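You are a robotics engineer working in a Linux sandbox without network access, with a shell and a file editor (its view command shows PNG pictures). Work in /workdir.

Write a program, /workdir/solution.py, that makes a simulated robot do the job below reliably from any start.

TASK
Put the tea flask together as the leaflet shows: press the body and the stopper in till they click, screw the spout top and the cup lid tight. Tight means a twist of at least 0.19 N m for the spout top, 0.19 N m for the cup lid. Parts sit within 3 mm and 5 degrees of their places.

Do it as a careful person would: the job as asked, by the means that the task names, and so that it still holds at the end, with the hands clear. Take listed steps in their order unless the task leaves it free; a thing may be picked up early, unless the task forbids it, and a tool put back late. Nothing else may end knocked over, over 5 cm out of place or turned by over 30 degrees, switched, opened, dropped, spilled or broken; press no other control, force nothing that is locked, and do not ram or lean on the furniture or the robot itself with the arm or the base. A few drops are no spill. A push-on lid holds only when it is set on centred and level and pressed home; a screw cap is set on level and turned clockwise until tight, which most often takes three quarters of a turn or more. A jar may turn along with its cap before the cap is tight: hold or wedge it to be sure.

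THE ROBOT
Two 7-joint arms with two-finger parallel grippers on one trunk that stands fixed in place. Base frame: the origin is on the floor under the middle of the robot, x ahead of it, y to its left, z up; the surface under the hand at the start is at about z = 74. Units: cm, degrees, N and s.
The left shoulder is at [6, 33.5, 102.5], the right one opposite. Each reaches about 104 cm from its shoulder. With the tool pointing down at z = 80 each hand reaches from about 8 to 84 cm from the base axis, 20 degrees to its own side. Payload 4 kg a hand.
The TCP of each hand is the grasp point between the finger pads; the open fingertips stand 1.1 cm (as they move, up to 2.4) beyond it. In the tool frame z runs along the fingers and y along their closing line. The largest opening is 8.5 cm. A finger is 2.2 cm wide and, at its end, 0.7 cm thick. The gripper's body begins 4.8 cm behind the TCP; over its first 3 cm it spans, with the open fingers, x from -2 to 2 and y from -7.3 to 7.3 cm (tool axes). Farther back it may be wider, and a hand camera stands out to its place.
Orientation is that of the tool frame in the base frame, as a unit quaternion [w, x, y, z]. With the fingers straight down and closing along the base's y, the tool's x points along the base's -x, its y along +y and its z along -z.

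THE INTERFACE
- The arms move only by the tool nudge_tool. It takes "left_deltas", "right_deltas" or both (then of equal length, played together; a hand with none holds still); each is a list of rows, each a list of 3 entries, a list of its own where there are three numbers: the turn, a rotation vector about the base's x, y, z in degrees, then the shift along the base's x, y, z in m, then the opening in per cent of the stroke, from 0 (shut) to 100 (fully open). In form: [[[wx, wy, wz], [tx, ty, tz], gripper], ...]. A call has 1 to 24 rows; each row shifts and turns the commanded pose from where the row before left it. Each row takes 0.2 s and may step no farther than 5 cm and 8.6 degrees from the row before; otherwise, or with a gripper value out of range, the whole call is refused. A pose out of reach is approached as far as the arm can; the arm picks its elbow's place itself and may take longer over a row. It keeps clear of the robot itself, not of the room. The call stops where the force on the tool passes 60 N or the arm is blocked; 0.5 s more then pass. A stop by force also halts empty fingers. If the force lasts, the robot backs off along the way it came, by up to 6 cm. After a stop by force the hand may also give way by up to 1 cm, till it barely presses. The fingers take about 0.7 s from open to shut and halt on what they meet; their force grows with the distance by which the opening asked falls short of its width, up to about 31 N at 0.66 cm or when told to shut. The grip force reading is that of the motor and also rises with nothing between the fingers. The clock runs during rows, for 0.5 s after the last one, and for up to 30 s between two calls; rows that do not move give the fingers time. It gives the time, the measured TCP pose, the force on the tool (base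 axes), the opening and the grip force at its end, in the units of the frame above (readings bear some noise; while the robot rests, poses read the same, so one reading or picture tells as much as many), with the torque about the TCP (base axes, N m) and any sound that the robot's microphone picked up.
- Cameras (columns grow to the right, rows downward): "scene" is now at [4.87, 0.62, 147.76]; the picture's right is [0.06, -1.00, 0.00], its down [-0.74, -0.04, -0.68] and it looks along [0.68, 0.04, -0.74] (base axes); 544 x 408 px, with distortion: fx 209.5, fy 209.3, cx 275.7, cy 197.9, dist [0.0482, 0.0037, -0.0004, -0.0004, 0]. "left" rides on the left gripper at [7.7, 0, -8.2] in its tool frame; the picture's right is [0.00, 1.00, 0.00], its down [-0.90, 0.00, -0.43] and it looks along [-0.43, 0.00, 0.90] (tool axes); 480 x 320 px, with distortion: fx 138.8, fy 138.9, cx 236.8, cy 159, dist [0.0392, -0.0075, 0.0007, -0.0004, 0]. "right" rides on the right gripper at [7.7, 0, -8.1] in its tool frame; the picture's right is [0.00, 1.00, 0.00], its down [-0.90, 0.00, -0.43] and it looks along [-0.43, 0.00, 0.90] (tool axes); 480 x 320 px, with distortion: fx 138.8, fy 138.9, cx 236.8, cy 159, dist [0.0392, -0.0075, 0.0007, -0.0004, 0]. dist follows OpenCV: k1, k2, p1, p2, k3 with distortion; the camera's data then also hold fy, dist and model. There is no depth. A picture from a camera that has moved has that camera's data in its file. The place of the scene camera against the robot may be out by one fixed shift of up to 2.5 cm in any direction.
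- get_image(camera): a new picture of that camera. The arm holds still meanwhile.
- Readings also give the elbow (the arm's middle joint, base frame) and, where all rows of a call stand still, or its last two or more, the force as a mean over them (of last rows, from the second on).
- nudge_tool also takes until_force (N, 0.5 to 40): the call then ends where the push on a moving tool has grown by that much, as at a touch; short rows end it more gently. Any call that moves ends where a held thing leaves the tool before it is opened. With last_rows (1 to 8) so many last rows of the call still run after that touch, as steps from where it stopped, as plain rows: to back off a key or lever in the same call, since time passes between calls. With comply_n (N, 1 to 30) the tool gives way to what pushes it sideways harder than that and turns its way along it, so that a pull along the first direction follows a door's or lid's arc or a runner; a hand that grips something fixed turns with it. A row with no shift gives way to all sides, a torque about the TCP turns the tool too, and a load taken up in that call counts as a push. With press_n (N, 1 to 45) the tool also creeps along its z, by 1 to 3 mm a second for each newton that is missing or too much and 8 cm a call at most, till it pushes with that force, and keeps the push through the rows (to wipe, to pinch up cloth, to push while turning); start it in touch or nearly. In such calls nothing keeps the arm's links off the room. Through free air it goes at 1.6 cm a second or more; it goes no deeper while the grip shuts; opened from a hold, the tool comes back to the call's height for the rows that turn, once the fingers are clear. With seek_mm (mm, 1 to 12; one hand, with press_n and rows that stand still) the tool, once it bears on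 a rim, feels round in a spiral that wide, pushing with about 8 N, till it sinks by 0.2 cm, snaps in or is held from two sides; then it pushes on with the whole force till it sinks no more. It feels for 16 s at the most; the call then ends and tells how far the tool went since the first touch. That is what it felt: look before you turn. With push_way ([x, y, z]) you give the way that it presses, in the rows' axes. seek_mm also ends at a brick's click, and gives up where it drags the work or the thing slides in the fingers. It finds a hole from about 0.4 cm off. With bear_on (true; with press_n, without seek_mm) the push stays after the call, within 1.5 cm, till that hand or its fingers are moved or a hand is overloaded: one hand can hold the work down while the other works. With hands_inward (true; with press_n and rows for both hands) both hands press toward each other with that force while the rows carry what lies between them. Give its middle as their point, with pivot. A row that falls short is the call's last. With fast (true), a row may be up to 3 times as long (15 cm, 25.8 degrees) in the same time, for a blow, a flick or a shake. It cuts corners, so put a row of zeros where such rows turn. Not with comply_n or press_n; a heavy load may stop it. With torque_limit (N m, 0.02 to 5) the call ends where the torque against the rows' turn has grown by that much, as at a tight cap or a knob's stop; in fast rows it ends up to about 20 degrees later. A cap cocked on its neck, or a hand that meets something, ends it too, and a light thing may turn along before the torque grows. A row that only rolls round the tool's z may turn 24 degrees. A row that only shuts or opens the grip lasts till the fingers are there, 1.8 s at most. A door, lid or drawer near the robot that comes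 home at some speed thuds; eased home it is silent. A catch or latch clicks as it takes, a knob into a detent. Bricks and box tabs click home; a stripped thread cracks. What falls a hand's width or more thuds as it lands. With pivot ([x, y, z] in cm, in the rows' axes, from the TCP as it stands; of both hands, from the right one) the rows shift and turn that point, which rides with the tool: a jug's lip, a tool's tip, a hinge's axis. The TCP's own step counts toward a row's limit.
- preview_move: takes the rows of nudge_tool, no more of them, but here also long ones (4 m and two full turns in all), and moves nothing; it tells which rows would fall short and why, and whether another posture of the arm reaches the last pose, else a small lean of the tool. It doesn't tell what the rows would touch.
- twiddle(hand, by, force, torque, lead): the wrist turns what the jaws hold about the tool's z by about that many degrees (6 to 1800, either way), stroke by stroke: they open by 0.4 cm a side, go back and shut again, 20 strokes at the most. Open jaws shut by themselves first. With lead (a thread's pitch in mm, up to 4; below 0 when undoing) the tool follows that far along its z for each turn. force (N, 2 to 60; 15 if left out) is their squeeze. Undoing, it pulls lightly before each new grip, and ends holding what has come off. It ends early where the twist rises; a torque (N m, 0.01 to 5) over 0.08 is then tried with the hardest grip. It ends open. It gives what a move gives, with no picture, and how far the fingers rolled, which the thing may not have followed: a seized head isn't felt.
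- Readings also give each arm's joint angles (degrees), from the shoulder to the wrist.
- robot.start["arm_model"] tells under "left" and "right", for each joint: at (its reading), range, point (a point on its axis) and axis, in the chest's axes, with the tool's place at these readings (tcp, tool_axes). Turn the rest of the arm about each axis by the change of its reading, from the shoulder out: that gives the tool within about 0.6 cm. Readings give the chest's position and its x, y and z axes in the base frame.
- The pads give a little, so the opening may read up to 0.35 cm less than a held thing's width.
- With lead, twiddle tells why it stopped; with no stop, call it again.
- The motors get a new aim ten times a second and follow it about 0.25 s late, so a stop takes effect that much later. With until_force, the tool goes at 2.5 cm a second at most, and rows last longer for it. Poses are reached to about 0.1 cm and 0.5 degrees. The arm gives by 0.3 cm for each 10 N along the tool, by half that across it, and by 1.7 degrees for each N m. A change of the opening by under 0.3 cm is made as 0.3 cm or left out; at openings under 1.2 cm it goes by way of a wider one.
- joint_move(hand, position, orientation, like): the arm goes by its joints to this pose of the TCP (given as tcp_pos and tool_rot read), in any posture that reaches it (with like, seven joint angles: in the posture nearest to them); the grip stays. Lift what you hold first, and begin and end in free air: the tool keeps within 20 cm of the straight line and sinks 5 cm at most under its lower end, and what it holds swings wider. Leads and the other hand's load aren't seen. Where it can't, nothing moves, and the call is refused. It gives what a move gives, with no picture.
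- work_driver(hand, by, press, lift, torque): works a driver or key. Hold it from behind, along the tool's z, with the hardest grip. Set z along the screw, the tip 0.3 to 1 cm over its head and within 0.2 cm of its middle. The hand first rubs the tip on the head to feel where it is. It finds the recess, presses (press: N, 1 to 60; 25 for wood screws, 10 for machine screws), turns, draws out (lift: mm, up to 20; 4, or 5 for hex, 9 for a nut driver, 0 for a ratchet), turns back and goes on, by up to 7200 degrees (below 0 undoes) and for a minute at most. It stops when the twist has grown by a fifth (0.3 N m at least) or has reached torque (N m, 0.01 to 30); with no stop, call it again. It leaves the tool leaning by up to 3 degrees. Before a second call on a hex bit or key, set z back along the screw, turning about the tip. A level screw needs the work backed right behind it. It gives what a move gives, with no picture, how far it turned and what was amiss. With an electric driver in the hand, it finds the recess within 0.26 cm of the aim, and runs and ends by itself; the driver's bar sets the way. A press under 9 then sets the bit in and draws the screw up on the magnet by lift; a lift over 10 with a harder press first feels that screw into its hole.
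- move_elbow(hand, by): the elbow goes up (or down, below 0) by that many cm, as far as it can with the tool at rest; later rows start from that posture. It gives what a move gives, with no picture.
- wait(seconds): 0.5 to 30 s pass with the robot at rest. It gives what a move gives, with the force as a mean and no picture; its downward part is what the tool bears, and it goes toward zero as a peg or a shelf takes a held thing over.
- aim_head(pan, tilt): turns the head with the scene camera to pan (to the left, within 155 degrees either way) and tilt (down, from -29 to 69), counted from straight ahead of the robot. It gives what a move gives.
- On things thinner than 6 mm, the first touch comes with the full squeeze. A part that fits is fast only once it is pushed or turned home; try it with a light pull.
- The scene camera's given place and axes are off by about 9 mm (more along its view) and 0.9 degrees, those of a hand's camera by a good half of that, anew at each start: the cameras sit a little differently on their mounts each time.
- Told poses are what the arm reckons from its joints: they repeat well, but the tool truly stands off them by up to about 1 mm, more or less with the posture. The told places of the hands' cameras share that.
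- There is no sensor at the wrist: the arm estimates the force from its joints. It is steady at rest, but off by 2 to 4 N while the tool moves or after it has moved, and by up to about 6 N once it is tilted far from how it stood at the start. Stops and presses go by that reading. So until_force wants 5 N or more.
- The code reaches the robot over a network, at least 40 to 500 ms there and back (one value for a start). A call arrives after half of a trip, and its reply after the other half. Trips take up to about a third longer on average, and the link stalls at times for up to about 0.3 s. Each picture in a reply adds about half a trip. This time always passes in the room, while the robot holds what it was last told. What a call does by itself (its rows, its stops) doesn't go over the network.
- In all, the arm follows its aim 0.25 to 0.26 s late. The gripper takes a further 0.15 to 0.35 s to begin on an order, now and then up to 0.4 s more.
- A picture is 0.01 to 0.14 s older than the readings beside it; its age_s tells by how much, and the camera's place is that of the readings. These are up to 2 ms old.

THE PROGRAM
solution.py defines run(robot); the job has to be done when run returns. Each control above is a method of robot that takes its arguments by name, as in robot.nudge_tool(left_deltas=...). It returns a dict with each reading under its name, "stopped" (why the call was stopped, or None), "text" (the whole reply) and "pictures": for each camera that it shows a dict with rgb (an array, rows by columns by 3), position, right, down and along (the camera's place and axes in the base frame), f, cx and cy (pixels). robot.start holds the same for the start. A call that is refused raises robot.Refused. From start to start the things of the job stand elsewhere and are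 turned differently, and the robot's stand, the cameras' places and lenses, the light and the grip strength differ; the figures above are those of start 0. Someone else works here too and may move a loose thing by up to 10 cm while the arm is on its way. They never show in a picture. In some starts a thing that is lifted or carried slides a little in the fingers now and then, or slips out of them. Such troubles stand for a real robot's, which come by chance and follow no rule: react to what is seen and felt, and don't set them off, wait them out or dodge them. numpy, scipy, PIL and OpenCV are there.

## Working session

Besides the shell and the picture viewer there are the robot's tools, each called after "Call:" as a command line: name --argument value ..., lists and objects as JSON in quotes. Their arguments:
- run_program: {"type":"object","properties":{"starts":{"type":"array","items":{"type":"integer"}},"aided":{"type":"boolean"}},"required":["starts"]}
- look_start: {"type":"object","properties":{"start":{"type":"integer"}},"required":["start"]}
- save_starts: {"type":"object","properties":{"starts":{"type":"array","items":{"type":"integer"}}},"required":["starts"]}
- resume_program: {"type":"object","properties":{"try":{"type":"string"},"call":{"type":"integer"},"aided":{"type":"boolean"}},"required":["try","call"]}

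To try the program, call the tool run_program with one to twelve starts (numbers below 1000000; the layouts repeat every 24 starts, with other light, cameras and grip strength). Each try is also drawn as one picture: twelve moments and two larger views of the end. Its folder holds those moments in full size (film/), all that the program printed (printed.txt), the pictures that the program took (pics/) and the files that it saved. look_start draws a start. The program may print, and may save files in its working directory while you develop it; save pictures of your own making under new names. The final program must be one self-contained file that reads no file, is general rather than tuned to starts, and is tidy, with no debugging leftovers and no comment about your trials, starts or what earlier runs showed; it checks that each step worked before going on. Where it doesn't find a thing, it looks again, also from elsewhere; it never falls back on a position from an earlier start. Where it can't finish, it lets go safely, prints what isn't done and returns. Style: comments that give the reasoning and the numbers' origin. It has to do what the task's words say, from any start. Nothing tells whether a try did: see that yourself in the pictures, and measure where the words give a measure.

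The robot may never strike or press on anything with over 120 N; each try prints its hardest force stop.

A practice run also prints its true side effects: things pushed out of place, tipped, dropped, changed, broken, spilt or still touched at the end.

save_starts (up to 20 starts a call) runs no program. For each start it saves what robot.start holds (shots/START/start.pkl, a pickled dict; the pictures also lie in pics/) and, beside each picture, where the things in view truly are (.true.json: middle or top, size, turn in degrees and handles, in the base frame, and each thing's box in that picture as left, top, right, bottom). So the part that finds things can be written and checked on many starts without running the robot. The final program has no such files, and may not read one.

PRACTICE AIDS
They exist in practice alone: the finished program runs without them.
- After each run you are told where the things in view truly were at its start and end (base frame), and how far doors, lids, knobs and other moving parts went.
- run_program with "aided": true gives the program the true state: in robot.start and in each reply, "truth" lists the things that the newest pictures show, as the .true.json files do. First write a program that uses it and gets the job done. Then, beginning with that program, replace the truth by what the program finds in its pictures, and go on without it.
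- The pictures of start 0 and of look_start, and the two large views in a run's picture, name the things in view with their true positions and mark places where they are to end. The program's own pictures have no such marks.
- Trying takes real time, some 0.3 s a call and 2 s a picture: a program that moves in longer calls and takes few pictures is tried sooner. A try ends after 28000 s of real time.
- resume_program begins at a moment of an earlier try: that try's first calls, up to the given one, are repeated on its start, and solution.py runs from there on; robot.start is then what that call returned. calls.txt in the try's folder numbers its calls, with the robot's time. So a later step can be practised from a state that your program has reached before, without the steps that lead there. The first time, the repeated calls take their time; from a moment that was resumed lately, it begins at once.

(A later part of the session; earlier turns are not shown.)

```bash
cd /workdir; sed -n 1,420p src/60_job.py
```

```text
# ---------------------------------------------------------------------------------------------
# Keeping track of the parts
# ---------------------------------------------------------------------------------------------

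FOUND = 0.45              # a part that is there scores over a half, clutter and shadows under 0.4
FAR = 5.0                 # the doubt about a place that only the scene camera has given
FAINT = 0.32              # enough where it is expected: bare steel may mirror the table
MIMICS = (BASKET, LID)    # their grey rings also fit on bigger parts, so they are looked for last
TOUCH, BUMP = 6.0, 10.0   # N; the force reading wanders by up to 4 N in a move
# The right hand turns over between these two poses, high above everything. With them go joint
# angles that have the elbow up; the last are those at home.
HIGH_DOWN, DOWN_POSTURE = Pose(np.array([50.0, -39.0, 108.0]), pointing(0)), [-9, 20, 0, 77, 0, 83, 8]
HIGH_LEVEL, LEVEL_POSTURE = level_pose(HOME, 20, 34), [-40, 40, -11, 107, 121, -100, -32]
HOME_POSTURE = [-9, 18, 0, 124, 0, 68, 9]


class Watcher:
    """Moves the cameras about and keeps the bench up to date."""

    def __init__(self, robot):
        self.robot = robot
        self.left, self.right = Hand(robot, "left"), Hand(robot, "right")
        self.bench = Bench(self.left, self.right)
        self.mounts = {"left": Mount(0.7, 5.0), "right": Mount(0.7, 5.0), "scene": Mount(2.0, 0.2)}
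        self.doubt = {}               # how far each known place may be off
        self.stay = {}                # a new token for a part each time it has been moved
        self.lost = {}                # where the missing parts were last seen, or None
        self.suspects = set()         # parts that may have been moved and need a close look
        self.doubted = set()          # the stays that have been suspected before
        self.surveyed = False

    def take(self, camera):
        shot = self.robot.get_image(camera=camera)["pictures"][camera]
        picture = Picture(camera, shot, [box for hand in (self.left, self.right)
                                         for box in hand.boxes(hand.side == camera)])
        return self.prepared(picture)

    def prepared(self, picture):
        self.mounts[picture.camera].correct(picture)
        picture.survey_table(self.bench.leaflet, 1.0 if picture.camera == "scene" else 0.3)
        return picture

    def record(self, part, pose, doubt):
        """Enters a part at a new place."""
        self.lost.pop(part, None)
        self.suspects.discard(part)
        self.bench.poses[part], self.doubt[part], self.stay[part] = pose, doubt, object()

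    def lose(self, part, spot):
        self.bench.poses.pop(part, None)
        self.suspects.discard(part)
        self.lost[part] = spot

    def suspect(self, part):
        """Only once for each stay, since shine or shade may make a part hard to see for good."""
        if self.stay[part] not in self.doubted:
            self.doubted.add(self.stay[part])
            self.suspects.add(part)

    def sure(self, but):
        """The other parts whose places are known well enough to tell what they hide."""
        return [(part, pose) for part, pose in self.bench.others(but) if self.doubt[part] < 1.5]

    # Moving about

    def travel(self, hand, goal, also=()):
        """Goes to a goal over all that is known. A load comes down by feel: something may be there now."""
        obstacles = np.array([*self.bench.obstacles(hand), *also])
        way = self.bench.way(hand, hand.pose, goal, hand.load, obstacles)
        if way is None:
            raise Mishap(f"the {hand.side} hand has no way to its goal")
        way = [hand.pose, *way]
        peak = max(range(len(way)), key=lambda k: (round(way[k].p[2], 1), k))
        if hand.load and way[peak].p[2] > goal.p[2] + 1:
            hand.move(*way[:peak + 1], step=3.6)
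            hand.move(*way[peak + 1:], step=2.0, until_force=2 * BUMP)
        else:
            hand.move(*way[1:], step=3.6)

    def park(self, hand):
        """Takes a hand home, and brings its elbow back up if that has swung aside."""
        if hand is self.right and self.bench.station:
            self.leave_station()
        if np.linalg.norm(hand.pose.p - hand.home.p) > 2:
            self.travel(hand, hand.home)
        if hand.swivel > 30:
            hand.swing(hand.home, HOME_POSTURE)

    def make_room(self, hand):
        """Only one hand at a time works over the table."""
        if hand is self.right:
            self.park(self.left)
        elif not self.bench.station:
            self.park(self.right)
        if hand.swivel > 80:
            self.park(hand)

    def back_off(self):
        """The right hand lets go of the flask, draws back and rises."""
        right = self.right
        self.park(self.left)
        if self.bench.station == "holding":
            right.open()
            self.bench.station = "watching"
            right.move(right.pose.shifted(-WATCH_FROM * EY), step=1.5)
        right.move(right.pose.shifted(max(0, 94 - right.pose.p[2]) * UP), HIGH_LEVEL, step=3.0)

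    def leave_station(self):
        self.back_off()
        self.right.swing(HIGH_DOWN, DOWN_POSTURE)
        self.bench.station = None

    def free_hands(self):
        return (self.left,) if self.bench.station else (self.left, self.right)

    def visit(self, spot, distance, turned=0):
        """Brings the nearest free hand's camera to a spot. Returns that hand, or None if none can."""
        for hand in sorted(self.free_hands(), key=lambda hand: flat(spot - hand.shoulder)):
            for extra in (0, 4, 8):
                view = self.bench.view(hand, spot, distance + extra, turned)
                if view:
                    self.make_room(hand)
                    self.travel(hand, view)
                    return hand
        return None

    # Looking

    def nearest(self, spot):
        poses = self.bench.poses
        return min(poses, key=lambda part: flat(poses[part].world(part.middle) - spot))

    def locate(self, picture, part):
        """A sighting of a part at or near its known place, or None."""
        pose, doubt, others = self.bench.poses[part], self.doubt[part], self.sure(part)
        distance = np.linalg.norm(pose.p - picture.pose.p)
        picture.exclude([other for other in others if np.linalg.norm(other[1].p - picture.pose.p) < distance])
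        best = examine(picture, part, pose, others=others)
        if best.score < 0.55 or doubt > 1:
            tilt = min(part.tilts, key=lambda tilt: abs(tilt - pose.tilt))
            area = square(pose.world(part.middle), doubt + 1.5)
            rivals = likeliest(picture, part, [tilt], area, others, yaw=bearing(pose.R[:, 0]))
            # What lies nearer to another part's place is likelier to be that part.
            rivals = [rival for rival in rivals if self.nearest(rival.fit.pose.world(part.middle)) is part]
            best = max([best] + rivals, key=lambda sighting: sighting.score)
        expected = doubt < FAR and flat(best.fit.pose.p - pose.p) < 0.8
        return best if best.score > (FAINT if expected else FOUND) else None

    def look(self, hand, target=None):
        """Checks and refines the places of the parts that a hand's camera sees well. Tells whether
        the target was found; if not, that counts as lost."""
        picture, mount, poses = self.take(hand.side), self.mounts[hand.side], self.bench.poses
        distance = {part: np.linalg.norm(pose.world(part.middle) - picture.pose.p)
                    for part, pose in poses.items()}
        for part in sorted(poses, key=distance.get):
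            pose, others = poses[part], self.sure(part)
            plain = (part in PARTS and distance[part] < min(32, 1.6 * (picture.pose.p[2] - TABLE))
                     and picture.inside(picture.project(pose.world(part.middle)), 25)
                     and visible_edges(picture, part, pose, others)[4] > 0.8)
            if not plain and part is not target:
                continue
            sighting = self.locate(picture, part)
            if sighting is None:
                if part is target:
                    self.lose(part, pose.world(part.middle))
                elif self.doubt[part] < 1:
                    self.suspect(part)
                continue
            self.suspects.discard(part)
            # An error of a pixel grows with the distance, and again as the view gets more slanted.
            seen, doubt = sighting.fit.pose, 0.6 * (distance[part] / 30) ** 2
            moved = flat(seen.world(part.middle) - pose.world(part.middle))
            if moved > max(self.doubt[part], 2.0 if len(mount.notes) < 12 else 1.0):
                self.record(part, seen, doubt)
            elif part is target or doubt < self.doubt[part]:
                poses[part], self.doubt[part] = seen, doubt
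            if seen.tilt < 5 and len(mount.notes) < 60:
                mount.note(picture, part, seen, others, self.stay[part], seen)
        if len(mount.notes) > mount.solved:
            mount.solve()
        return target in poses

    def glance(self, strict=False):
        """Notes the parts that the head doesn't see in their places; unless strict, hidden ones pass."""
        picture = self.take("scene")
        for part, pose in self.bench.poses.items():
            if part in PARTS:
                score, fit = examine(picture, part, pose, others=self.sure(part))
                if score < FAINT and strict:
                    self.suspects.add(part)
                elif score < FAINT and fit.share > 0.8:
                    self.suspect(part)

    def calibrate(self, hand, tried):
        """Looks at one part from several sides and heights, which tells how the camera sits.
        Prefers a part that hasn't been tried, and returns those that it has looked at."""
        poses, used = self.bench.poses, []
        self.make_room(hand)
        for turned, distance, aside in ((0, 16, (0, 0)), (75, 10, (-1, 3)), (20, 15, (6, -7)),
                                        (-70, 8, (3, 2)), (-20, 7, (0, -1))):
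            targets = [part for part in poses if poses[part].tilt < 5]
            targets.sort(key=lambda part: abs(flat(poses[part].p - hand.shoulder) - 52) + 30 * (part in tried)
                         + 12 * (part in (*MIMICS, RING)))           # these show the weakest edges
            for part in targets:
                view = self.bench.view(hand, poses[part].world(part.middle), distance, turned, aside)
                if view:
                    self.travel(hand, view)
                    self.look(hand, part)
                    used.append(part)
                    break
            if turned != -20:             # places are no better yet than the camera is known
                for part in poses:
                    self.doubt[part] = max(self.doubt[part], 1.4)
        return used

    def find_leaflet(self):
        """Returns a picture of the whole table, with the leaflet found in it."""
        for pan, tilt in ((0, 52), (0, 44), (14, 48), (-14, 48)):
            self.robot.aim_head(pan=pan, tilt=tilt)
            picture = self.take("scene")
            self.bench.leaflet = Leaflet.find(picture)
            if self.bench.leaflet:
                return self.prepared(picture)
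        raise GiveUp("the leaflet isn't to be seen, so the arms can't keep clear of it")

    def survey(self):
        """Finds the leaflet and the parts, and learns how the three cameras sit."""
        bench = self.bench
        for hand in (self.left, self.right):
            hand.swing(hand.home, HOME_POSTURE)
        scene, rough = self.find_leaflet(), {}
        for part in (BOOT, STOPPER, SLEEVE, SPOUT, RING, CUP, BODY, *MIMICS):      # the plainest first
            found = likeliest(scene, part, part.tilts[:1], ROOM, list(rough.items()), 6)
            if found and found[0].score > FOUND:
                rough[part] = found[0].fit.pose
                self.record(part, rough[part], FAR)
            else:
                self.lose(part, None)
        for hand in (self.right, self.left):
            tried = []
            for _ in range(3):                # five measurements fix a camera's six unknowns well
                if len(self.mounts[hand.side].notes) < 5:
                    tried += self.calibrate(hand, tried)
        for part in sorted(rough, key=lambda part: -rough[part].p[1]):
            if part in bench.poses and self.doubt[part] > 1:
                self.confirm(part)
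        for part, pose in rough.items():
            if part in bench.poses and pose.tilt < 5 and flat(bench.poses[part].p - pose.p) < FAR:
                self.mounts["scene"].note(scene, part, pose, (), part, bench.poses[part])
        self.mounts["scene"].solve()
        bench.leaflet = Leaflet.find(self.prepared(scene)) or bench.leaflet
        self.surveyed = True

    def confirm(self, part):
        """Has a hand's camera check a part's place from close by."""
        hand = self.visit(self.bench.poses[part].world(part.middle), 12 + part.height / 2)
        return hand is not None and self.look(hand, part)

    def identify(self, part, spot):
        """Looks closely at what might be a part. Steel may mirror the table, so if the likeness
        is only faint, it is seen from other sides too."""
        area, others = square(spot, 5), self.sure(part)
        for turned in (0, 70, -70):
            hand = self.visit(spot, 10 + part.height / 2, turned)
            found = hand and likeliest(self.take(hand.side), part, part.tilts, area, others)
            if not found or found[0].score < FAINT:
                break
            if found[0].score > FOUND:
                self.record(part, found[0].fit.pose, 0.3)
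                return True
        return False

    def search_near(self, part, spot):
        """Looks for a part, lying in any way, around a spot."""
        hand = self.visit(np.array([*spot[:2], TABLE]), 20)
        found = hand and likeliest(self.take(hand.side), part, part.tilts, square(spot, 17), self.sure(part))
        return any(self.identify(part, fit.pose.world(part.middle))
                   for score, fit in (found or [])[:2] if score > FAINT)

    def search_from_head(self, part):
        """Has a hand look where the head suspects a part; at last with both hands out of its view."""
        self.park(self.left)
        for hand in (self.left, self.right) if self.bench.station else (self.right,):
            self.park(hand)
            found = likeliest(self.take("scene"), part, part.tilts, ROOM, self.sure(part))
            for score, fit in found[:2]:
                if score > FAINT and self.search_near(part, fit.pose.world(part.middle)):
                    return True
        return False

    def search(self, part):
        """Finds a lost part: where it was last, then from the head, then spot by spot. Before that
        last, it is left lost for a new round without the parts that it may have been taken for."""
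        spot, poses = self.lost[part], self.bench.poses
        if (spot is not None and self.search_near(part, spot)) or self.search_from_head(part):
            return
        mimics = [mimic for mimic in MIMICS if mimic in poses and part is not LID]
        for mimic in mimics:
            self.lose(mimic, poses[mimic].world(mimic.middle))
        spots = grid([38, 58, 78], [32, 12, -8, -28, -44])
        if not mimics and not any(self.search_near(part, spot) for spot in spots):
            raise GiveUp(f"the {part.name} can't be found")


# ---------------------------------------------------------------------------------------------
# The job
# ---------------------------------------------------------------------------------------------

PRESS = 35.0              # N; push fits take 30 N at the most
TIGHT = 0.4               # N m; twice what is asked, because the wrist's reading is rough


class Job(Watcher):
    """Handles the parts and builds the flask."""

    def __init__(self, robot):
        super().__init__(robot)
        self.built = []               # the parts that are in their seats
        self.perched = None           # the next part's pose while it sits on the flask
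        self.attempts = 0             # at mounting it
        self.moves = 0                # made in setting the parts out
        self.fast = set()             # the parts that have had their full press or twist
        self.missed = {}              # where a part was last expected and not seen before a pick

    # Picking up and setting down

    def grasp(self, hand, part, pose, tool, width):
        """Comes down on a part from straight above and grips it."""
        hand.aim = min(width + PLAY, STROKE)
        hand.move(tool.shifted((hand.pose.p[2] - tool.p[2]) * UP), rest=3)
        if hand.feel_down(hand.pose.p[2] - tool.p[2], 0.45, BUMP) > 0.4:
            raise Mishap(f"the fingers met something on the way to the {part.name}")
        if np.abs(hand.pose.p - tool.p).max() > 0.12:
            hand.settle(tool)
        if not hand.close(width):
            raise Mishap(f"the fingers didn't get hold of the {part.name}")
        hand.load = Load(part, centred(hand.pose.inverse() @ pose), width)

    def pick(self, part, grasp):
        """Takes a part from the table, after a last look at it and the others: they may have been moved."""
        _, hand, tool, width = grasp
        bench, poses = self.bench, self.bench.poses
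        planned = poses[part]
        bench.failed.append(tool)             # till it has worked
        self.make_room(hand)
        hand.aim = STROKE
        self.travel(hand, bench.hover(part, planned, tool, width))
        self.glance()
        if not self.look(hand, part):
            # If a search has found it here since the last miss, it is only hard to see from this side.
            spot = planned.world(part.middle)
            if part not in self.missed or flat(self.missed[part] - spot) > 1.0:
                self.missed[part] = spot
                raise Mishap(f"the {part.name} isn't where it was")
            self.record(part, planned, 0.3)
        for other in self.suspects:           # it may be in the way now
            raise Mishap(f"the {other.name} seems to have been moved")
        # The grip follows a small correction of the part's place; a large one calls for a new plan.
        pose, axis = poses[part], 0 if part is RING else 2
        swing = wrap(bearing(pose.R[:, axis]) - bearing(planned.R[:, axis])) * (part is RING or pose.lying)
        R = leaning(swing)
        tool = Pose(pose.world(part.middle) + R @ (tool.p - planned.world(part.middle)), R @ tool.R)
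        if (flat(tool.p - grasp.tool.p) > 1.5 or abs(swing) > 12 or abs(pose.tilt - planned.tilt) > 5
                or bench.difficulty(hand, part, pose, tool, width, bench.obstacles(hand, part)) == np.inf):
            raise Mishap(f"the {part.name} lies otherwise than planned")
        self.doubt[part] = 2.0
        self.grasp(hand, part, pose, tool, width)
        del poses[part], bench.failed[-1]
        self.missed.pop(part, None)
        hand.move(hand.pose.shifted(2 * UP), step=1.0)

    def set_down(self, hand, tool, pose):
        """Lowers the load till it touches the table, lets go, and looks at how it has come to rest."""
        part, _, width = hand.load
        self.travel(hand, tool.shifted(1.8 * UP))
        hand.feel_down(hand.pose.p[2] - tool.p[2], 0.2, TOUCH)      # it may have slid down a little
        hand.open(width + PLAY)
        if pose.tilt < 60:
            pose = part.resting(pose.world(part.middle), leaning(bearing(pose.R[:, 0])))
        self.record(part, pose, 2.0)
        hand.move(self.bench.hover(part, pose, tool, width), step=1.2)
        hand.open()
        self.look(hand, part)

    def set_out(self):
        """Makes one move toward having all parts ready. Tells whether one was needed."""
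        bench = self.bench
        zone = np.array(bench.work_zone(True))
        unready = [part for part, pose in bench.poses.items() if not bench.ready(part, pose)]
        if not unready:
            return False
        # First what is in the way; the body last, so that the hands needn't pass it standing.
        unready.sort(key=lambda part: (part is BODY and bench.clearance(
            bench.poses[part].world(part.hull), zone) > 1.5, part is bench.flask))
        stuck = [bench.poses[part].world(part.middle) for part in unready]
        crowding = [part for part, pose in bench.others(bench.flask)
                    if part not in unready and any(flat(pose.p - point) < 14 for point in stuck)]
        self.moves += 1
        if self.moves > 60:                   # several times what setting out takes
            raise GiveUp("the parts can't be set out")
        for part in unready if bench.station else unready + crowding:
            move = bench.next_move(part, self.free_hands(), stuck if part in crowding else ())
            if move:
                grasp, release = move
                self.pick(part, grasp)
                self.set_down(grasp.hand, *release)
                return True
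        if not bench.station:
            raise GiveUp(f"no hand can get at the {unready[0].name}")
        self.leave_station()
        return True

    # At the flask

    def take_station(self, hold):
        """Brings the right hand level beside the flask, and has it hold the body if asked."""
        bench, right = self.bench, self.right
        watch = level_pose(bench.site, WATCH_FROM)
        if bench.station is None:
            self.park(self.left)
```

```bash
cd /workdir; sed -n 420,760p src/60_job.py
```

```text
            self.park(self.left)
            right.aim = STROKE
            self.travel(right, HIGH_DOWN)
            right.swing(HIGH_LEVEL, LEVEL_POSTURE)
            bench.station = "watching"
        if bench.station == "watching" and np.linalg.norm(right.pose.p - watch.p) > 1.5:
            self.back_off()
            right.move(watch.shifted(7 * UP), step=3.0)
            if right.feel_down(7, 0.5, BUMP) > 1:
                raise Mishap("something lies in the right hand's way")
        if hold and bench.station != "holding":
            picture, flask = self.take("right"), bench.flask
            fit = fit_edges(picture, flask, bench.poses[flask], (0.5, 0.1, 0.3), reach=6.0)
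            self.check_flask(picture, fit)
            right.move(level_pose(fit.pose.p, 3), step=2.0)
            right.play([level_pose(fit.pose.p, 0)], 0.5, until_force=BUMP)
            right.settle(level_pose(fit.pose.p, 0))
            bench.station = "holding"
            if not right.close(2 * BODY.radius):
                self.back_off()
                self.lose(flask, bench.site)
                raise Mishap("the right hand didn't get hold of the flask")

    def check_flask(self, picture, fit):
        if likeness(picture, self.bench.flask, fit, ground=0) < FAINT:
            self.lose(self.bench.flask, self.bench.site)
            raise Mishap("the flask isn't where it was")

    def on_axis(self, height):
        """A part's pose on the flask's axis, with its underside that high over the table."""
        return Pose(np.array([*self.bench.poses[self.bench.flask].p[:2], TABLE + height]), np.eye(3))

    def load_pose(self):
        return self.left.pose @ self.left.load.pose

    def holding_at(self, spot):
        """The left tool's pose that holds its load upright with its underside at a spot. The fingers
        close along y, so only the right camera need tell how the load sits in them."""
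        load = self.left.load
        R = pointing(0, load.upright)
        if np.linalg.norm(turn_between(self.left.pose.R, R)) < 1.0:
            R = self.left.pose.R
        return Pose(spot - R @ load.pose.p, R)

    def sight_flask(self, part):
        """Measures the flask's axis with the left camera, which looks down past the held part."""
        bench, host, load = self.bench, JOINTS[part].host, self.left.load
        picture, flask = self.take("left"), bench.flask
        pose, held = bench.poses[flask], [(load.part, self.load_pose())]
        # A part that sits as it was gripped matches by 0.4 or more. One that has swung would hang lower.
        if max(fit_edges(picture, part, self.load_pose().shifted(-slid * UP), (0.3, 0.1, 0.3), (0, 4, 0),
                         reach=5.0).match for slid in (0, 0.5)) < 0.28:
            raise Mishap(f"the {part.name} has turned in the fingers")
        fit = fit_edges(picture, flask, pose, (0.3, 0.3, 0.02), others=held, reach=5.0)
        if bench.station != "holding":
            self.check_flask(picture, fit)
        if host in (BASKET, SPOUT):               # these needn't be quite on the body's axis
            seat = JOINTS[host].seat * UP
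            fit = fit_edges(picture, host, fit.pose.shifted(seat), (0.1, 0.1, 0.02), reach=2.0,
                            others=held + [(assembled([BODY, RING]), fit.pose)])
        bench.poses[flask] = Pose(np.array([*fit.pose.p[:2], TABLE]), np.eye(3))

    def side_picture(self, others=()):
        """A picture by the right camera, shifted so that it has the flask where the left hand has it."""
        picture, flask = self.take("right"), self.bench.flask
        pose = self.bench.poses[flask]
        fit = fit_edges(picture, flask, pose, (0.3, 0.15, 0.15), others=others, reach=6.0)
        picture.pose = picture.pose.shifted(pose.p - fit.pose.p)
        return picture

    def sight_load(self):
        """Measures with the right camera how the load has slid and tipped between the fingers.
        Tells whether it could."""
        left, flask = self.left, self.bench.flask
        part, expected = left.load.part, self.load_pose()
        picture = self.side_picture([(part, expected)])
        fits = [fit_edges(picture, part, expected.shifted(dx * EX + dz * UP), (0.3, 0.1, 0.3), (0, 4, 0),
                          [(flask, self.bench.poses[flask])], 5.0)
                for dx, dz in ((0, 0), (0, -0.5), (0.4, 0), (-0.4, 0))]
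        fit = max(fits, key=lambda fit: fit.match - 0.1 * np.linalg.norm(fit.pose.p - expected.p))
        clear = fit.match > 0.4 and fit.share > 0.3
        if clear:
            left.load = left.load._replace(pose=centred(left.pose.inverse() @ fit.pose))
        return clear or fit.match > 0.28

    def height(self):
        return self.load_pose().p[2] - TABLE

    def insert(self, part):
        """Lines the held part up over the flask and lowers it a little way into or onto its host.
        The fits have only 1 to 2 mm of play, so it is measured again just above the mouth."""
        left, joint, flask = self.left, JOINTS[part], self.bench.flask
        above, ready = flask.height + 1.3, joint.mouth + 0.35
        left.clicked = False
        self.travel(left, self.holding_at(self.on_axis(above).p - (part.radius + 3.2) * EX))
        self.sight_flask(part)
        left.move(self.holding_at(self.on_axis(above).p), step=2.0)
        seen = self.sight_load()
        # x is measured against the flask itself, so where the part catches, y is tried on both sides.
        for offset in (0, 0.1, -0.1, 0.2, -0.2):
            left.settle(self.holding_at(self.on_axis(self.height()).p + offset * EY))
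            if left.feel_down(self.height() - ready, 0.3, BUMP) > 0.4:
                raise Mishap(f"the {part.name} met the flask too soon")
            for _ in range(3):
                seen |= self.sight_load()
                if not seen:
                    raise Mishap(f"the {part.name} has turned in the fingers")
                before = left.pose.p
                left.settle(self.holding_at(self.on_axis(ready).p + offset * EY))
                if np.linalg.norm(left.pose.p - before) < 0.25:
                    break
            if left.feel_down(0.9, 0.08, TOUCH) < 0.3:
                return
            left.move(left.pose.shifted(0.7 * UP), step=0.5)
        raise Mishap(f"the {part.name} doesn't go in")

    def press_home(self, part):
        """Arm and pads give by 0.5 cm for each 10 N, so the press is aimed well past the seat."""
        for _ in range(2):
            if not self.left.clicked:
                self.left.feel_down(2.6, 0.14, PRESS)
        if not self.left.clicked:
            raise Mishap(f"the {part.name} didn't click")
        self.fast.add(part)

    def screw_tight(self, part):
        """Lets a cap level itself on its thread, and turns it with a new grip on the flask's axis.
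        The thread has two turns; the first call asks for two and a half."""
        tool, width = part.grip(self.on_axis(min(self.height(), JOINTS[part].stop)), pointing(0))
        self.left.open(width + 0.8)
        self.left.settle(tool)
        if not any("rose to the torque" in self.left.twist(900, TIGHT) for _ in range(3)):
            raise Mishap(f"the {part.name} doesn't get tight")
        self.fast.add(part)

    def withdraw(self, part):
        """Lets go and rises, slowly while the fingers are still beside the part."""
        left = self.left
        left.open(part.width(part.reach, np.inf) + 1.4)
        left.move(left.pose.shifted(1.5 * UP), step=0.6, rest=0)
        left.move(left.pose.shifted(7 * UP), step=2.0)

    def find_on_flask(self, part):
        """The part's pose if the right camera shows it on the flask, in its seat or higher up."""
        flask, joint = self.bench.flask, JOINTS[part]
        below = [(flask, self.bench.poses[flask])]
        picture = self.side_picture([(part, self.on_axis(joint.seat))])
        best = (0.4, None)                # it scores about 0.5 or more if there, and 0.3 or less if not
        for height in np.arange(joint.seat, joint.mouth + 0.5, 0.4):
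            fit = fit_edges(picture, part, self.on_axis(height), (0.15, 0.08, 0.25), (0, 3, 0), below)
            score = likeness(picture, part, fit, ground=0) - 0.03 * (height > joint.seat)
            if score > best[0]:
                best = (score, fit.pose)
        return best[1]

    def is_seated(self, part, pose):
        """The task allows 3 mm and 5 degrees."""
        off = pose.p - self.on_axis(JOINTS[part].seat).p
        return (pose.tilt < 4 and np.hypot(off[0], off[2]) < 0.27
                and (part in self.fast or part not in PRESSED + SCREWED))

    def search(self, part):
        """A part that went missing over the flask may well be on it."""
        spot, flask = self.lost[part], self.bench.poses.get(self.bench.flask)
        if (self.bench.station and flask is not None and part is PARTS[len(self.built)]
                and spot is not None and flat(spot - flask.p) < 9):
            self.perched = self.find_on_flask(part)
            if self.perched:
                del self.lost[part]
                return
        super().search(part)

    def mount(self, part):
        """Brings a part to the flask, or takes it where it sits on it, and makes it fast."""
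        bench, left = self.bench, self.left
        pose, self.perched = self.perched, None
        try:
            self.take_station(hold=part not in (BODY, SLEEVE))
            if pose is None:
                grasps = bench.grasps(left, part, bench.poses[part], [0])
                if not grasps:
                    raise Mishap(f"the {part.name} is hemmed in")
                self.pick(part, grasps[0])
                self.insert(part)
            else:
                self.regrip(part, pose)
            left.feel_down(max(0, self.height() - JOINTS[part].stop) + 0.1, 0.2, TOUCH)
            if part in PRESSED:
                self.press_home(part)
            if part in SCREWED:
                self.screw_tight(part)
            self.withdraw(part)
        finally:
            if part not in bench.poses and part not in self.lost and left.load is None:
                self.lose(part, bench.site)

    def regrip(self, part, pose):
        """Grips a part that sits on the flask. One that is cocked or still on the rim is set on anew,
        and so is a cap that got tight short of its seat: that has crossed its thread."""
        left, joint = self.left, JOINTS[part]
        height = pose.p[2] - TABLE if part in SCREWED else max(pose.p[2] - TABLE, joint.stop)
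        tool, width = part.grip(Pose(np.array([*pose.p[:2], TABLE + height]), np.eye(3)), pointing(0))
        left.aim = STROKE
        self.travel(left, tool.shifted((part.height - part.reach + 2) * UP), part.footprints(pose))
        self.grasp(left, part, pose, tool, width)
        crossed = part in SCREWED and part in self.fast
        self.fast.discard(part)
        if crossed and "come off" not in left.twist(-1100, 3 * TIGHT):
            left.open(width + PLAY)
            raise Mishap(f"the {part.name} doesn't come off")
        if crossed or pose.tilt > 4 or height > joint.mouth - 0.3:
            left.move(left.pose.shifted((self.bench.flask.height + 1.3 - self.height()) * UP), step=0.5)
            self.insert(part)

    def add(self, part):
        """Counts a part as built in: from now on it and those before it are one thing."""
        bench = self.bench
        self.built.append(part)
        self.perched, self.attempts, self.left.clicked = None, 0, False
        if part is not BOOT:
            self.suspects.discard(bench.flask)
            pose = bench.poses.pop(bench.flask)
            bench.flask = assembled(self.built)
            self.record(bench.flask, pose, 0.2)
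        print(f"the {part.name} is in place")

    def attempt(self, part):
        """One try at the next part. The boot only has to stand on the site."""
        self.attempts += 1
        if part is BOOT:
            self.add(part)
        elif self.attempts > 8:
            raise GiveUp(f"the {part.name} won't take its seat")
        else:
            self.mount(part)

    def recover(self):
        """Gets the hands empty and up after a mishap, and checks what it may have disturbed."""
        for hand in self.free_hands():
            if hand.load and not hand.holds(hand.load.width):
                self.lose(hand.load.part, hand.pose.p)
                hand.load = None
            if hand.load is None and hand.aim == 0:
                hand.open(hand.opening + PLAY)
            over_flask = flat(hand.pose.p - self.bench.site) < 9
            if hand.pose.p[2] < (100 if over_flask else 90):      # it may be around something
                higher = hand.drawn_in(hand.pose.shifted((4 if hand.load else 8) * UP))
                hand.play([higher], 1.0, until_force=2 * BUMP)
            if hand.load:
                self.put_aside(hand)
            hand.aim = STROKE
        self.bench.unseen.clear()
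        if self.surveyed:
            self.glance(strict=True)

    def put_aside(self, hand):
        """Sets down what a hand holds, upright if it can, wherever there is room. It may have been
        stopped by a part that has been moved: that would be within two radii, and a basket high."""
        part, (x, y, _) = hand.load.part, hand.pose.p
        self.bench.unseen.append([x, y, x, y, 7.0, TABLE + BASKET.height])
        spots = self.bench.free_spots(part, hand.pose.p) + self.bench.free_spots(part, hand.pose.p, True)
        for tilt in sorted(part.tilts):
            release = self.bench.carry(hand, hand.pose, hand.load, spots, tilt, lambda pose: True)
            if release:
                self.set_down(hand, *release)
                return
        raise GiveUp(f"there is no room to put the {part.name} down")

    def finish(self):
        """Takes the hands away, and sees from the head that the flask stands by itself."""
        self.park(self.left)
        if self.bench.station:
            self.back_off()
        else:
            self.park(self.right)
        picture, flask = self.take("scene"), self.bench.flask
        self.check_flask(picture, fit_edges(picture, flask, self.bench.poses[flask], (0.5, 0.5, 0.5)))

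    def step(self):
        """Does what is next. Tells whether the job is done."""
        if not self.surveyed:
            self.survey()
        while self.lost:
            self.search(min(self.lost, key=lambda part: (part is LID, part is BASKET)))
        if self.perched:
            part = PARTS[len(self.built)]
            (self.add if self.is_seated(part, self.perched) else self.attempt)(part)
        elif self.suspects:
            self.confirm(self.suspects.pop())
        elif self.set_out():
            pass
        elif len(self.built) < len(PARTS):
            self.attempt(PARTS[len(self.built)])
        else:
            self.finish()
            return True
        return False

    def work(self):
        """Goes on step by step till the job is done, and takes up the thread again after each mishap."""
        for mishaps in range(20):
            try:
                if mishaps:
                    self.recover()
                while not self.step():
                    pass
                return
            except Mishap as mishap:
                print(mishap)
        raise GiveUp("too much has gone wrong")

    def lower_loads(self):
        """The last resort: lowers what is still held till it touches something, and lets go."""
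        for hand in self.free_hands():
            if hand.load:
                hand.feel_down(hand.pose.p[2] - TABLE, 0.5, TOUCH)
                hand.open(hand.opening + PLAY)
                hand.move(hand.pose.shifted(10 * UP), step=1.5)

    def let_go(self):
        """Puts down what is held and takes the hands away, as far as that can still be done."""
        for action in (self.recover, self.lower_loads,
                       lambda: self.park(self.left), lambda: self.park(self.right)):
            try:
                action()
            except (GiveUp, Mishap) as reason:
                print(reason)


def run(robot):
    job = Job(robot)
    try:
        job.work()
        print("the flask is together")
    except GiveUp as reason:
        job.let_go()
        missing = ", ".join(part.name for part in PARTS[len(job.built):]) or "standing the flask up"
        print(f"stopped: {reason}; not done: {missing}")
```

```bash
cd /workdir; cat src/50_plan.py; cat dev/exp11.py
```

```text
# ---------------------------------------------------------------------------------------------
# Planning
# ---------------------------------------------------------------------------------------------

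# The flask is built where the left hand reaches it from above and the right one from the side.
HOME = np.array([43.0, -5.0, TABLE])
HOLD_HEIGHT = 8.3         # the right hand holds the bare stretch of body between sleeve and ring
WATCH_FROM = 8.0          # or waits that far back, clear of the left hand's fingers
PLAY = 2.0                # the fingers open that much wider than a part
EASY = 2.6                # a grip that costs less is well within the arm's limits and has room

Grasp = namedtuple("Grasp", "cost hand tool width")


def level_pose(flask, back, height=HOLD_HEIGHT):
    """The right hand's pose beside the flask: level, pointing left, its camera on top."""
    return Pose(np.array([flask[0], flask[1] - 0.7 - back, TABLE + height]), pointing(90, 90))


class Bench:
    """What is known of the table, and the moves that this allows.

    Everything counts as solid down to the table, so a hand that is clear in some pose can also
    get there, and away, straight from above."""

    def __init__(self, left, right):
        self.left, self.right = left, right
        self.leaflet = None
        self.poses = {}               # of the parts that lie about, and of the flask
        self.flask = BOOT             # what has been built so far
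        self.station = None           # "watching" or "holding" while the right hand is at the flask
        self.failed = []              # the tool's poses in grasps that came to nothing
        self.unseen = []              # footprints of where something unknown may stand

    @property
    def site(self):
        """Where the flask is, or is to be."""
        pose = self.poses.get(self.flask)
        near = pose is not None and flat(pose.p - HOME) < (3 if self.flask is BOOT else 11)
        return pose.p if near else HOME

    def others(self, part):
        return [(other, pose) for other, pose in self.poses.items() if other is not part]

    def work_zone(self, finished):
        """The right arm's room at the flask, as footprints of its knuckles, its wrist with the camera,
        and its forearm; with finished, also the most that it and the flask will take."""
        x, y, _ = self.site
        back = 0 if self.station == "holding" and not finished else WATCH_FROM
        rows = [[x, y - 4 - (0 if finished else back), x, y - 6 - back, 7.5, TABLE + 10.5],
                [x, y - 13, x, y - 30 - back, 5.0, TABLE + 18],
                [x, y - 32, x, y - 32 - back, 7.0, 140.0]]
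        return rows + finished * [[x - 2.6, y, x + 2.6, y, 3.1, TABLE + 18.7]]

    def obstacles(self, hand, without=None, planned=False):
        """Footprints of all that this hand must avoid; with planned, while the flask is being built."""
        other = self.right if hand is self.left else self.left
        rows = [[-50, 150, 200, 150, 100, 200], [25, -155, 200, -155, 100, 100]]   # wall, other kit
        rows += self.unseen
        for part, pose in self.others(without):
            rows += part.footprints(pose)
        if planned or (self.station and hand is self.left):
            rows += self.work_zone(planned)
        else:
            x, y, _ = other.home.p               # its knuckles, and its wrist ahead of them
            rows += [[x + 2, y, *other.shoulder[:2], 8.0, 200], [x, y, x + 15, y, 5.5, 200]]
        return np.array(rows)

    def gaps(self, points, obstacles):
        """How far each point is beside, and how far above, each obstacle and the leaflet."""
        start, run = obstacles[:, :2], obstacles[:, 2:4] - obstacles[:, :2]
        offset = points[:, None, :2] - start
        share = np.clip((offset * run).sum(2) / ((run * run).sum(1) + 1e-9), 0, 1)
        beside = flat(offset - share[..., None] * run) - obstacles[:, 4]
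        above = points[:, 2:] - obstacles[:, 5]
        if self.leaflet is None:
            return beside, above
        x, y, z = self.leaflet.pose.local(points).T + [[1.0], [0], [0]]       # it is known to 1 cm
        slope = Leaflet.SLOPE[2] / Leaflet.SLOPE[0]
        return (np.column_stack([beside, np.maximum(-x, np.abs(y) - 22.5)]),
                np.column_stack([above, z - np.clip(slope * x, 0, 28)]))

    def clearance(self, points, obstacles):
        return np.maximum(*self.gaps(points, obstacles)).min()

    def way(self, hand, start, goal, load, obstacles):
        """Poses that lead from start to goal over everything between, or None if there are none.
        Where the hand has no room to turn on the straight way, that bows toward the table's middle."""
        first, last = hand.angles(start), hand.angles(goal)
        for bow in (0, 7, 14):
            count = int(max((flat(goal.p - start.p) + 3 * bow) / 3.3, np.linalg.norm(last - first) / 8)) + 2
            poses = [Pose(start.p + s * (goal.p - start.p) - hand.sign * bow * np.sin(np.pi * s) * EY,
                          pointing(*(first + s * (last - first)))) for s in np.linspace(0, 1, count)]
            poses = [hand.drawn_in(pose, BASKET.height) for pose in poses]      # it may pass over a part
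            heights = self.heights(poses, load, obstacles)
            if heights.max() < 118:                                 # the arms reach no higher
                poses = [Pose(np.array([*pose.p[:2], z]), pose.R) for pose, z in zip(poses, heights)]
                return poses[:1] + poses + poses[-1:] + [goal]      # a pause keeps each corner square
        return None

    def heights(self, poses, load, obstacles):
        """The height at which to pass each of these poses: one rise and one descent in all. The
        margins allow for the arm's cutting corners and for errors in the places. A load stays low,
        so that it doesn't fall far if it slips; but over what is tall enough to be toppled, it gets
        2 cm more in which to slide down in the fingers."""
        points, heights = hand_points(STROKE if load is None else load.width), []
        if load is not None:
            points = np.vstack([points, load.pose.world(load.part.hull)])
        for pose in poses:
            cloud = pose.world(points)
            beside, above = self.gaps(cloud, obstacles)
            near = beside < np.where(above < -40, 0.0, 2.0)        # what is too high can only be passed
            lowest = cloud[:, 2].min() - TABLE
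            rise = -min(lowest, above[near].min(initial=np.inf))
            if load is None:
                heights.append(pose.p[2] + max(rise + 2.5, 0))
            else:
                margin = 1.6 + 2.0 * ramp(lowest + rise, 7, 12)
                heights.append(max(pose.p[2] + rise + margin, min(poses[0].p[2], poses[-1].p[2])))
        heights = np.max([np.pad(heights, 1, "edge")[k:k + len(poses)] for k in range(3)], 0)
        return np.minimum(np.maximum.accumulate(heights), np.maximum.accumulate(heights[::-1])[::-1])

    def hover(self, part, pose, tool, width):
        """The pose over a grip from which the camera sees the part whole, past the fingertips."""
        lowest = tool.world(hand_points(min(width + PLAY, STROKE)))[:, 2].min()
        return tool.shifted(max(5.0, pose.world(part.hull)[:, 2].max() + 2.5 - lowest) * UP)

    def difficulty(self, hand, part, pose, tool, width, obstacles):
        """The cost of gripping or releasing a part so; infinite if it can't be done. The least gaps
        are a few times the millimetre to which the hand and the parts are placed."""
        cost = hand.strain(tool)
        if cost < np.inf:
            cost += hand.strain(self.hover(part, pose, tool, width).shifted(3 * UP))
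        if cost == np.inf:
            return cost
        opening = min(width + PLAY, STROKE)
        body = tool.world(hand_points(opening, 8))              # palm, wrist and camera
        room = self.clearance(tool.world(hand_points(opening)), obstacles)
        if (room < 0.35 or body[:, 2].min() < TABLE + 0.7
                or tool.world(hand_points(opening, 4))[:, 2].min() < TABLE + 0.3
                or self.clearance(body, np.array(part.footprints(pose))) < 0.2):
            return np.inf
        return cost + 3 * ramp(room, 2.0, 0.0) ** 2

    def grasp_at(self, hand, part, pose, yaw, pitch, obstacles):
        """The easiest grip with that yaw and pitch. A lying part leaves no choice of yaw, so there
        the hand may lean round it to reach farther; the long body may be taken anywhere along it."""
        best = Grasp(np.inf, hand, None, None)
        for lean, along in product((0, 12, -12, 22, -22) if pose.lying else (0,),
                                   (None, 5.5, 3.0, 8.0) if part is BODY and pose.tilt > 20 else (None,)):
            tool, width = part.grip(pose, pointing(yaw, pitch, lean), along)
            cost = (abs(wrap(yaw - hand.azimuth(pose.p))) / 300 + abs(pitch) / 40 + abs(lean) / 20
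                    + 0.6 * bool(along) + 1.5 * sum(tool.resembles(old) for old in self.failed))
            if cost < best.cost and (not lean or tool.world(hand_points(width))[:, 2].min() > TABLE + 0.2):
                cost += self.difficulty(hand, part, pose, tool, width, obstacles)
                if cost < best.cost:
                    best = Grasp(cost, hand, tool, width)
        return best

    def grasps(self, hand, part, pose, pitches, planned=False):
        """The ways in which this hand can grip a part, the easiest first."""
        if part is RING:            # the loop must lie between the fingers
            yaws = bearing(pose.R[:, 0]) + np.array([0, 12, -12, 180, 192, 168])
        elif pose.lying:
            yaws = bearing(pose.R[:, 2]) + np.array([0, 180])
        else:
            yaws = hand.azimuth(pose.p) + np.arange(-120, 121, 20)
        obstacles = self.obstacles(hand, part, planned)
        found = [self.grasp_at(hand, part, pose, *angles, obstacles) for angles in product(yaws, pitches)]
        return sorted((grasp for grasp in found if grasp.tool), key=lambda grasp: grasp.cost)

    def ready(self, part, pose):
        """Whether the building can go on with a part there: the flask on its site, any other part
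        upright, out of the right arm's way, and free for the left hand from straight above."""
        if pose.tilt > 20 or part is self.flask:
            return pose.tilt <= 20 and flat(pose.p - self.site) < 3
        return (self.clearance(pose.world(part.hull), np.array(self.work_zone(True))) > 1.5
                and bool(self.grasps(self.left, part, pose, [0], planned=True)))

    def free_spots(self, part, near, lying=False):
        """Spots where a part would have room, the best first and no two close together. The left
        hand, pointing down, reaches 69 cm from its shoulder, and most easily about 52."""
        if part is self.flask and not lying:
            return [HOME]
        spots = grid(np.arange(44.0 if lying else 39.0, 72, 1.5), np.arange(-26.0, 37, 1.5))
        extent = part.height / 2 + 1 if lying else part.radius + (1.5 if part is RING else 0)
        room = self.gaps(spots, self.obstacles(self.left, part, planned=not lying))[0].min(1) - extent
        cost = (3 * ramp(room, 5.5, 1.0) + flat(spots - near) / 40
                + ramp(np.abs(flat(spots - self.left.shoulder) - 52), 8, 18))
        cost[(room < 1.5) | (flat(spots - self.left.shoulder) > 69)] = np.inf
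        best = []
        while len(best) < 12 and cost.min() < np.inf:
            best.append(spots[cost.argmin()])
            cost[flat(spots - best[-1]) < 5] = np.inf
        return best

    def releases(self, hand, load, spot, tilt):
        """Poses in which a load can be let go at a spot with a tilt, the easiest first: each as
        (cost, the tool's pose, the part's pose). At steeper pitches the hand would meet the table."""
        part, obstacles, found = load.part, self.obstacles(hand, load.part), []
        pitches = {wrap(load.upright - tilt), wrap(load.upright + tilt)}
        for pitch, offset in product([p for p in pitches if -50 < p < 75], range(-140, 141, 20)):
            R = pointing(hand.azimuth(spot) + offset, pitch)
            pose = part.resting(spot, R @ load.pose.R)
            tool = pose @ load.pose.inverse()
            drop = max(0, TABLE + 0.1 - tool.world(hand_points(load.width)[:36])[:, 2].min())
            tool = tool.shifted(drop * UP)
            cost = self.difficulty(hand, part, pose, tool, load.width, obstacles)
            if drop < 1.5 and cost < np.inf and self.clearance(pose.world(part.hull), obstacles) > 1.0:
                found.append((cost + drop + abs(offset) / 300, tool, pose))
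        return sorted(found, key=lambda release: release[0])

    def carry(self, hand, start, load, spots, tilt, good, limit=np.inf):
        """The first release at one of the spots that the arm can get to and that is good."""
        for spot in spots:
            for cost, tool, pose in self.releases(hand, load, spot, tilt)[:4]:
                if cost < limit and good(pose):
                    way = self.way(hand, start, tool, load, self.obstacles(hand, load.part))
                    if way and all(hand.strain(step) < np.inf for step in way[::2]):
                        return tool, pose
        return None

    def transfer(self, part, pose, hands, tilt, spots, good, limit):
        """A grasp and a release, neither of which costs over a limit, that bring a part to one of
        the spots with a tilt; or None."""
        turning = abs(pose.tilt - tilt) > 20        # a quarter turn must begin at a slant to end at one
        pitches = (-45, -38, -30, 45, 52, 60, 68) if turning else (0, 15, 25, 35, 45, -15, -30)
        grasps = [grasp for hand, pitch in product(hands, pitches)
                  for grasp in self.grasps(hand, part, pose, [pitch])[:2] if grasp.cost < limit]
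        for grasp in sorted(grasps, key=lambda grasp: grasp.cost):
            _, hand, tool, width = grasp
            load, hover = Load(part, tool.inverse() @ pose, width), self.hover(part, pose, tool, width)
            release = self.carry(hand, tool, load, spots, tilt, good, limit)
            if release and self.way(hand, hand.pose, hover, None, self.obstacles(hand)):
                return grasp, release
        return None

    def next_move(self, part, hands, away=()):
        """A transfer that makes a part ready; failing that, one after which another can; failing that,
        one that brings it out into the open; or None. With away, the part only has to make room:
        it must end a hand's width (15 cm) from those points."""
        def direct(pose, hands, limit):
            # A flat part that is let go at a slant of less than its tipping angle falls upright.
            for slant in (0, 30, 50) if part in (BOOT, LID) and pose.tilt > 20 else (0,):
                move = self.transfer(part, pose, hands, slant, final,
                                     lambda end: part is not RING or self.ready(part, end), limit)
                if move:
                    return move
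            return None

        pose = self.poses[part]
        middle = pose.world(part.middle)
        final = [spot for spot in self.free_spots(part, middle)
                 if all(flat(spot - point) > 15 for point in away)
                 and (part is RING or self.ready(part, Pose(spot, np.eye(3))))]
        if away:
            return direct(pose, hands, np.inf)
        both = (self.left,) if self.station else (self.left, self.right)
        spots = self.free_spots(part, (HOME + middle) / 2, lying=True)[:6]
        # The range of pitches lets one transfer right a part by about 115 degrees at the most.
        tilts = [tilt for tilt in sorted(part.tilts) if pose.tilt - 115 < tilt < pose.tilt + 20]
        for limit in (EASY, np.inf):
            move = direct(pose, hands, limit)
            for tilt in tilts:
                move = move or self.transfer(part, pose, hands, tilt, spots,
                                             lambda end: direct(end, both, limit), limit)
            if move:
                return move
        spots = [spot for spot in spots if flat(spot - HOME) < flat(middle - HOME) - 5]
        return self.transfer(part, pose, hands, tilts[-1], spots, lambda end: True, np.inf)

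    def view(self, hand, spot, distance, turned=0, aside=(0, 0)):
        """A pose from which this hand's camera sees a spot that far beyond the TCP, or None."""
        obstacles, best = self.obstacles(hand), (np.inf, None)
        for yaw, pitch in product((0, 30, -30, 60, -60), (0, 15, 30, 45)):
            R = pointing(hand.azimuth(spot) + turned + yaw, pitch)
            tool = Pose(spot - R @ [1.0 + aside[0], aside[1], distance], R)
            cost = hand.strain(tool) + hand.strain(tool.shifted(4 * UP)) + abs(yaw) / 30 + pitch / 30
            if cost < best[0] and self.clearance(tool.world(hand_points(STROKE)), obstacles) > 2.5:
                best = (cost, tool)
        return best[1]



# test: parts are first laid on their sides, turned at random; the program has to stand them up again
_so=Job.set_out; _X={}
def _set_out(s):
    B=s.bench
    if 'todo' not in _X:
        k=int(abs(s.robot.start['left_tcp_pos'][0])*100)+int(s.robot.start['pictures']['scene']['f']*10); _X['rng']=rng=np.random.default_rng(k)
        V=[BASKET,SPOUT,SLEEVE,STOPPER,BOOT]; _X['todo']=[CUP]+[V[i] for i in rng.permutation(5)[:2]]
    while _X['todo']:
        part=_X['todo'].pop(); pose=B.poses.get(part)
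        if pose is None: continue
        spots=B.free_spots(part,pose.p+12*heading(_X['rng'].uniform(0,360)),True)[:6]
        move=B.transfer(part,pose,s.free_hands(),90,spots,lambda end:True,np.inf)
        if move:
            s.pick(part,move[0]); s.set_down(move[0].hand,*move[1]); print('LAID',part.name,move[1][1].p.round(1),round(bearing(move[1][1].R[:,2])))
            return True
    return _so(s)
def _take(s,hold): raise GiveUp('test over; tilts '+str({p.name[-4:]:round(t['tilt']) for p,t in _D.T.items() if t['tilt']>3}))
Job.set_out=_set_out; Job.take_station=_take
_run2=run
def run(robot): _X.clear(); _run2(robot)
```

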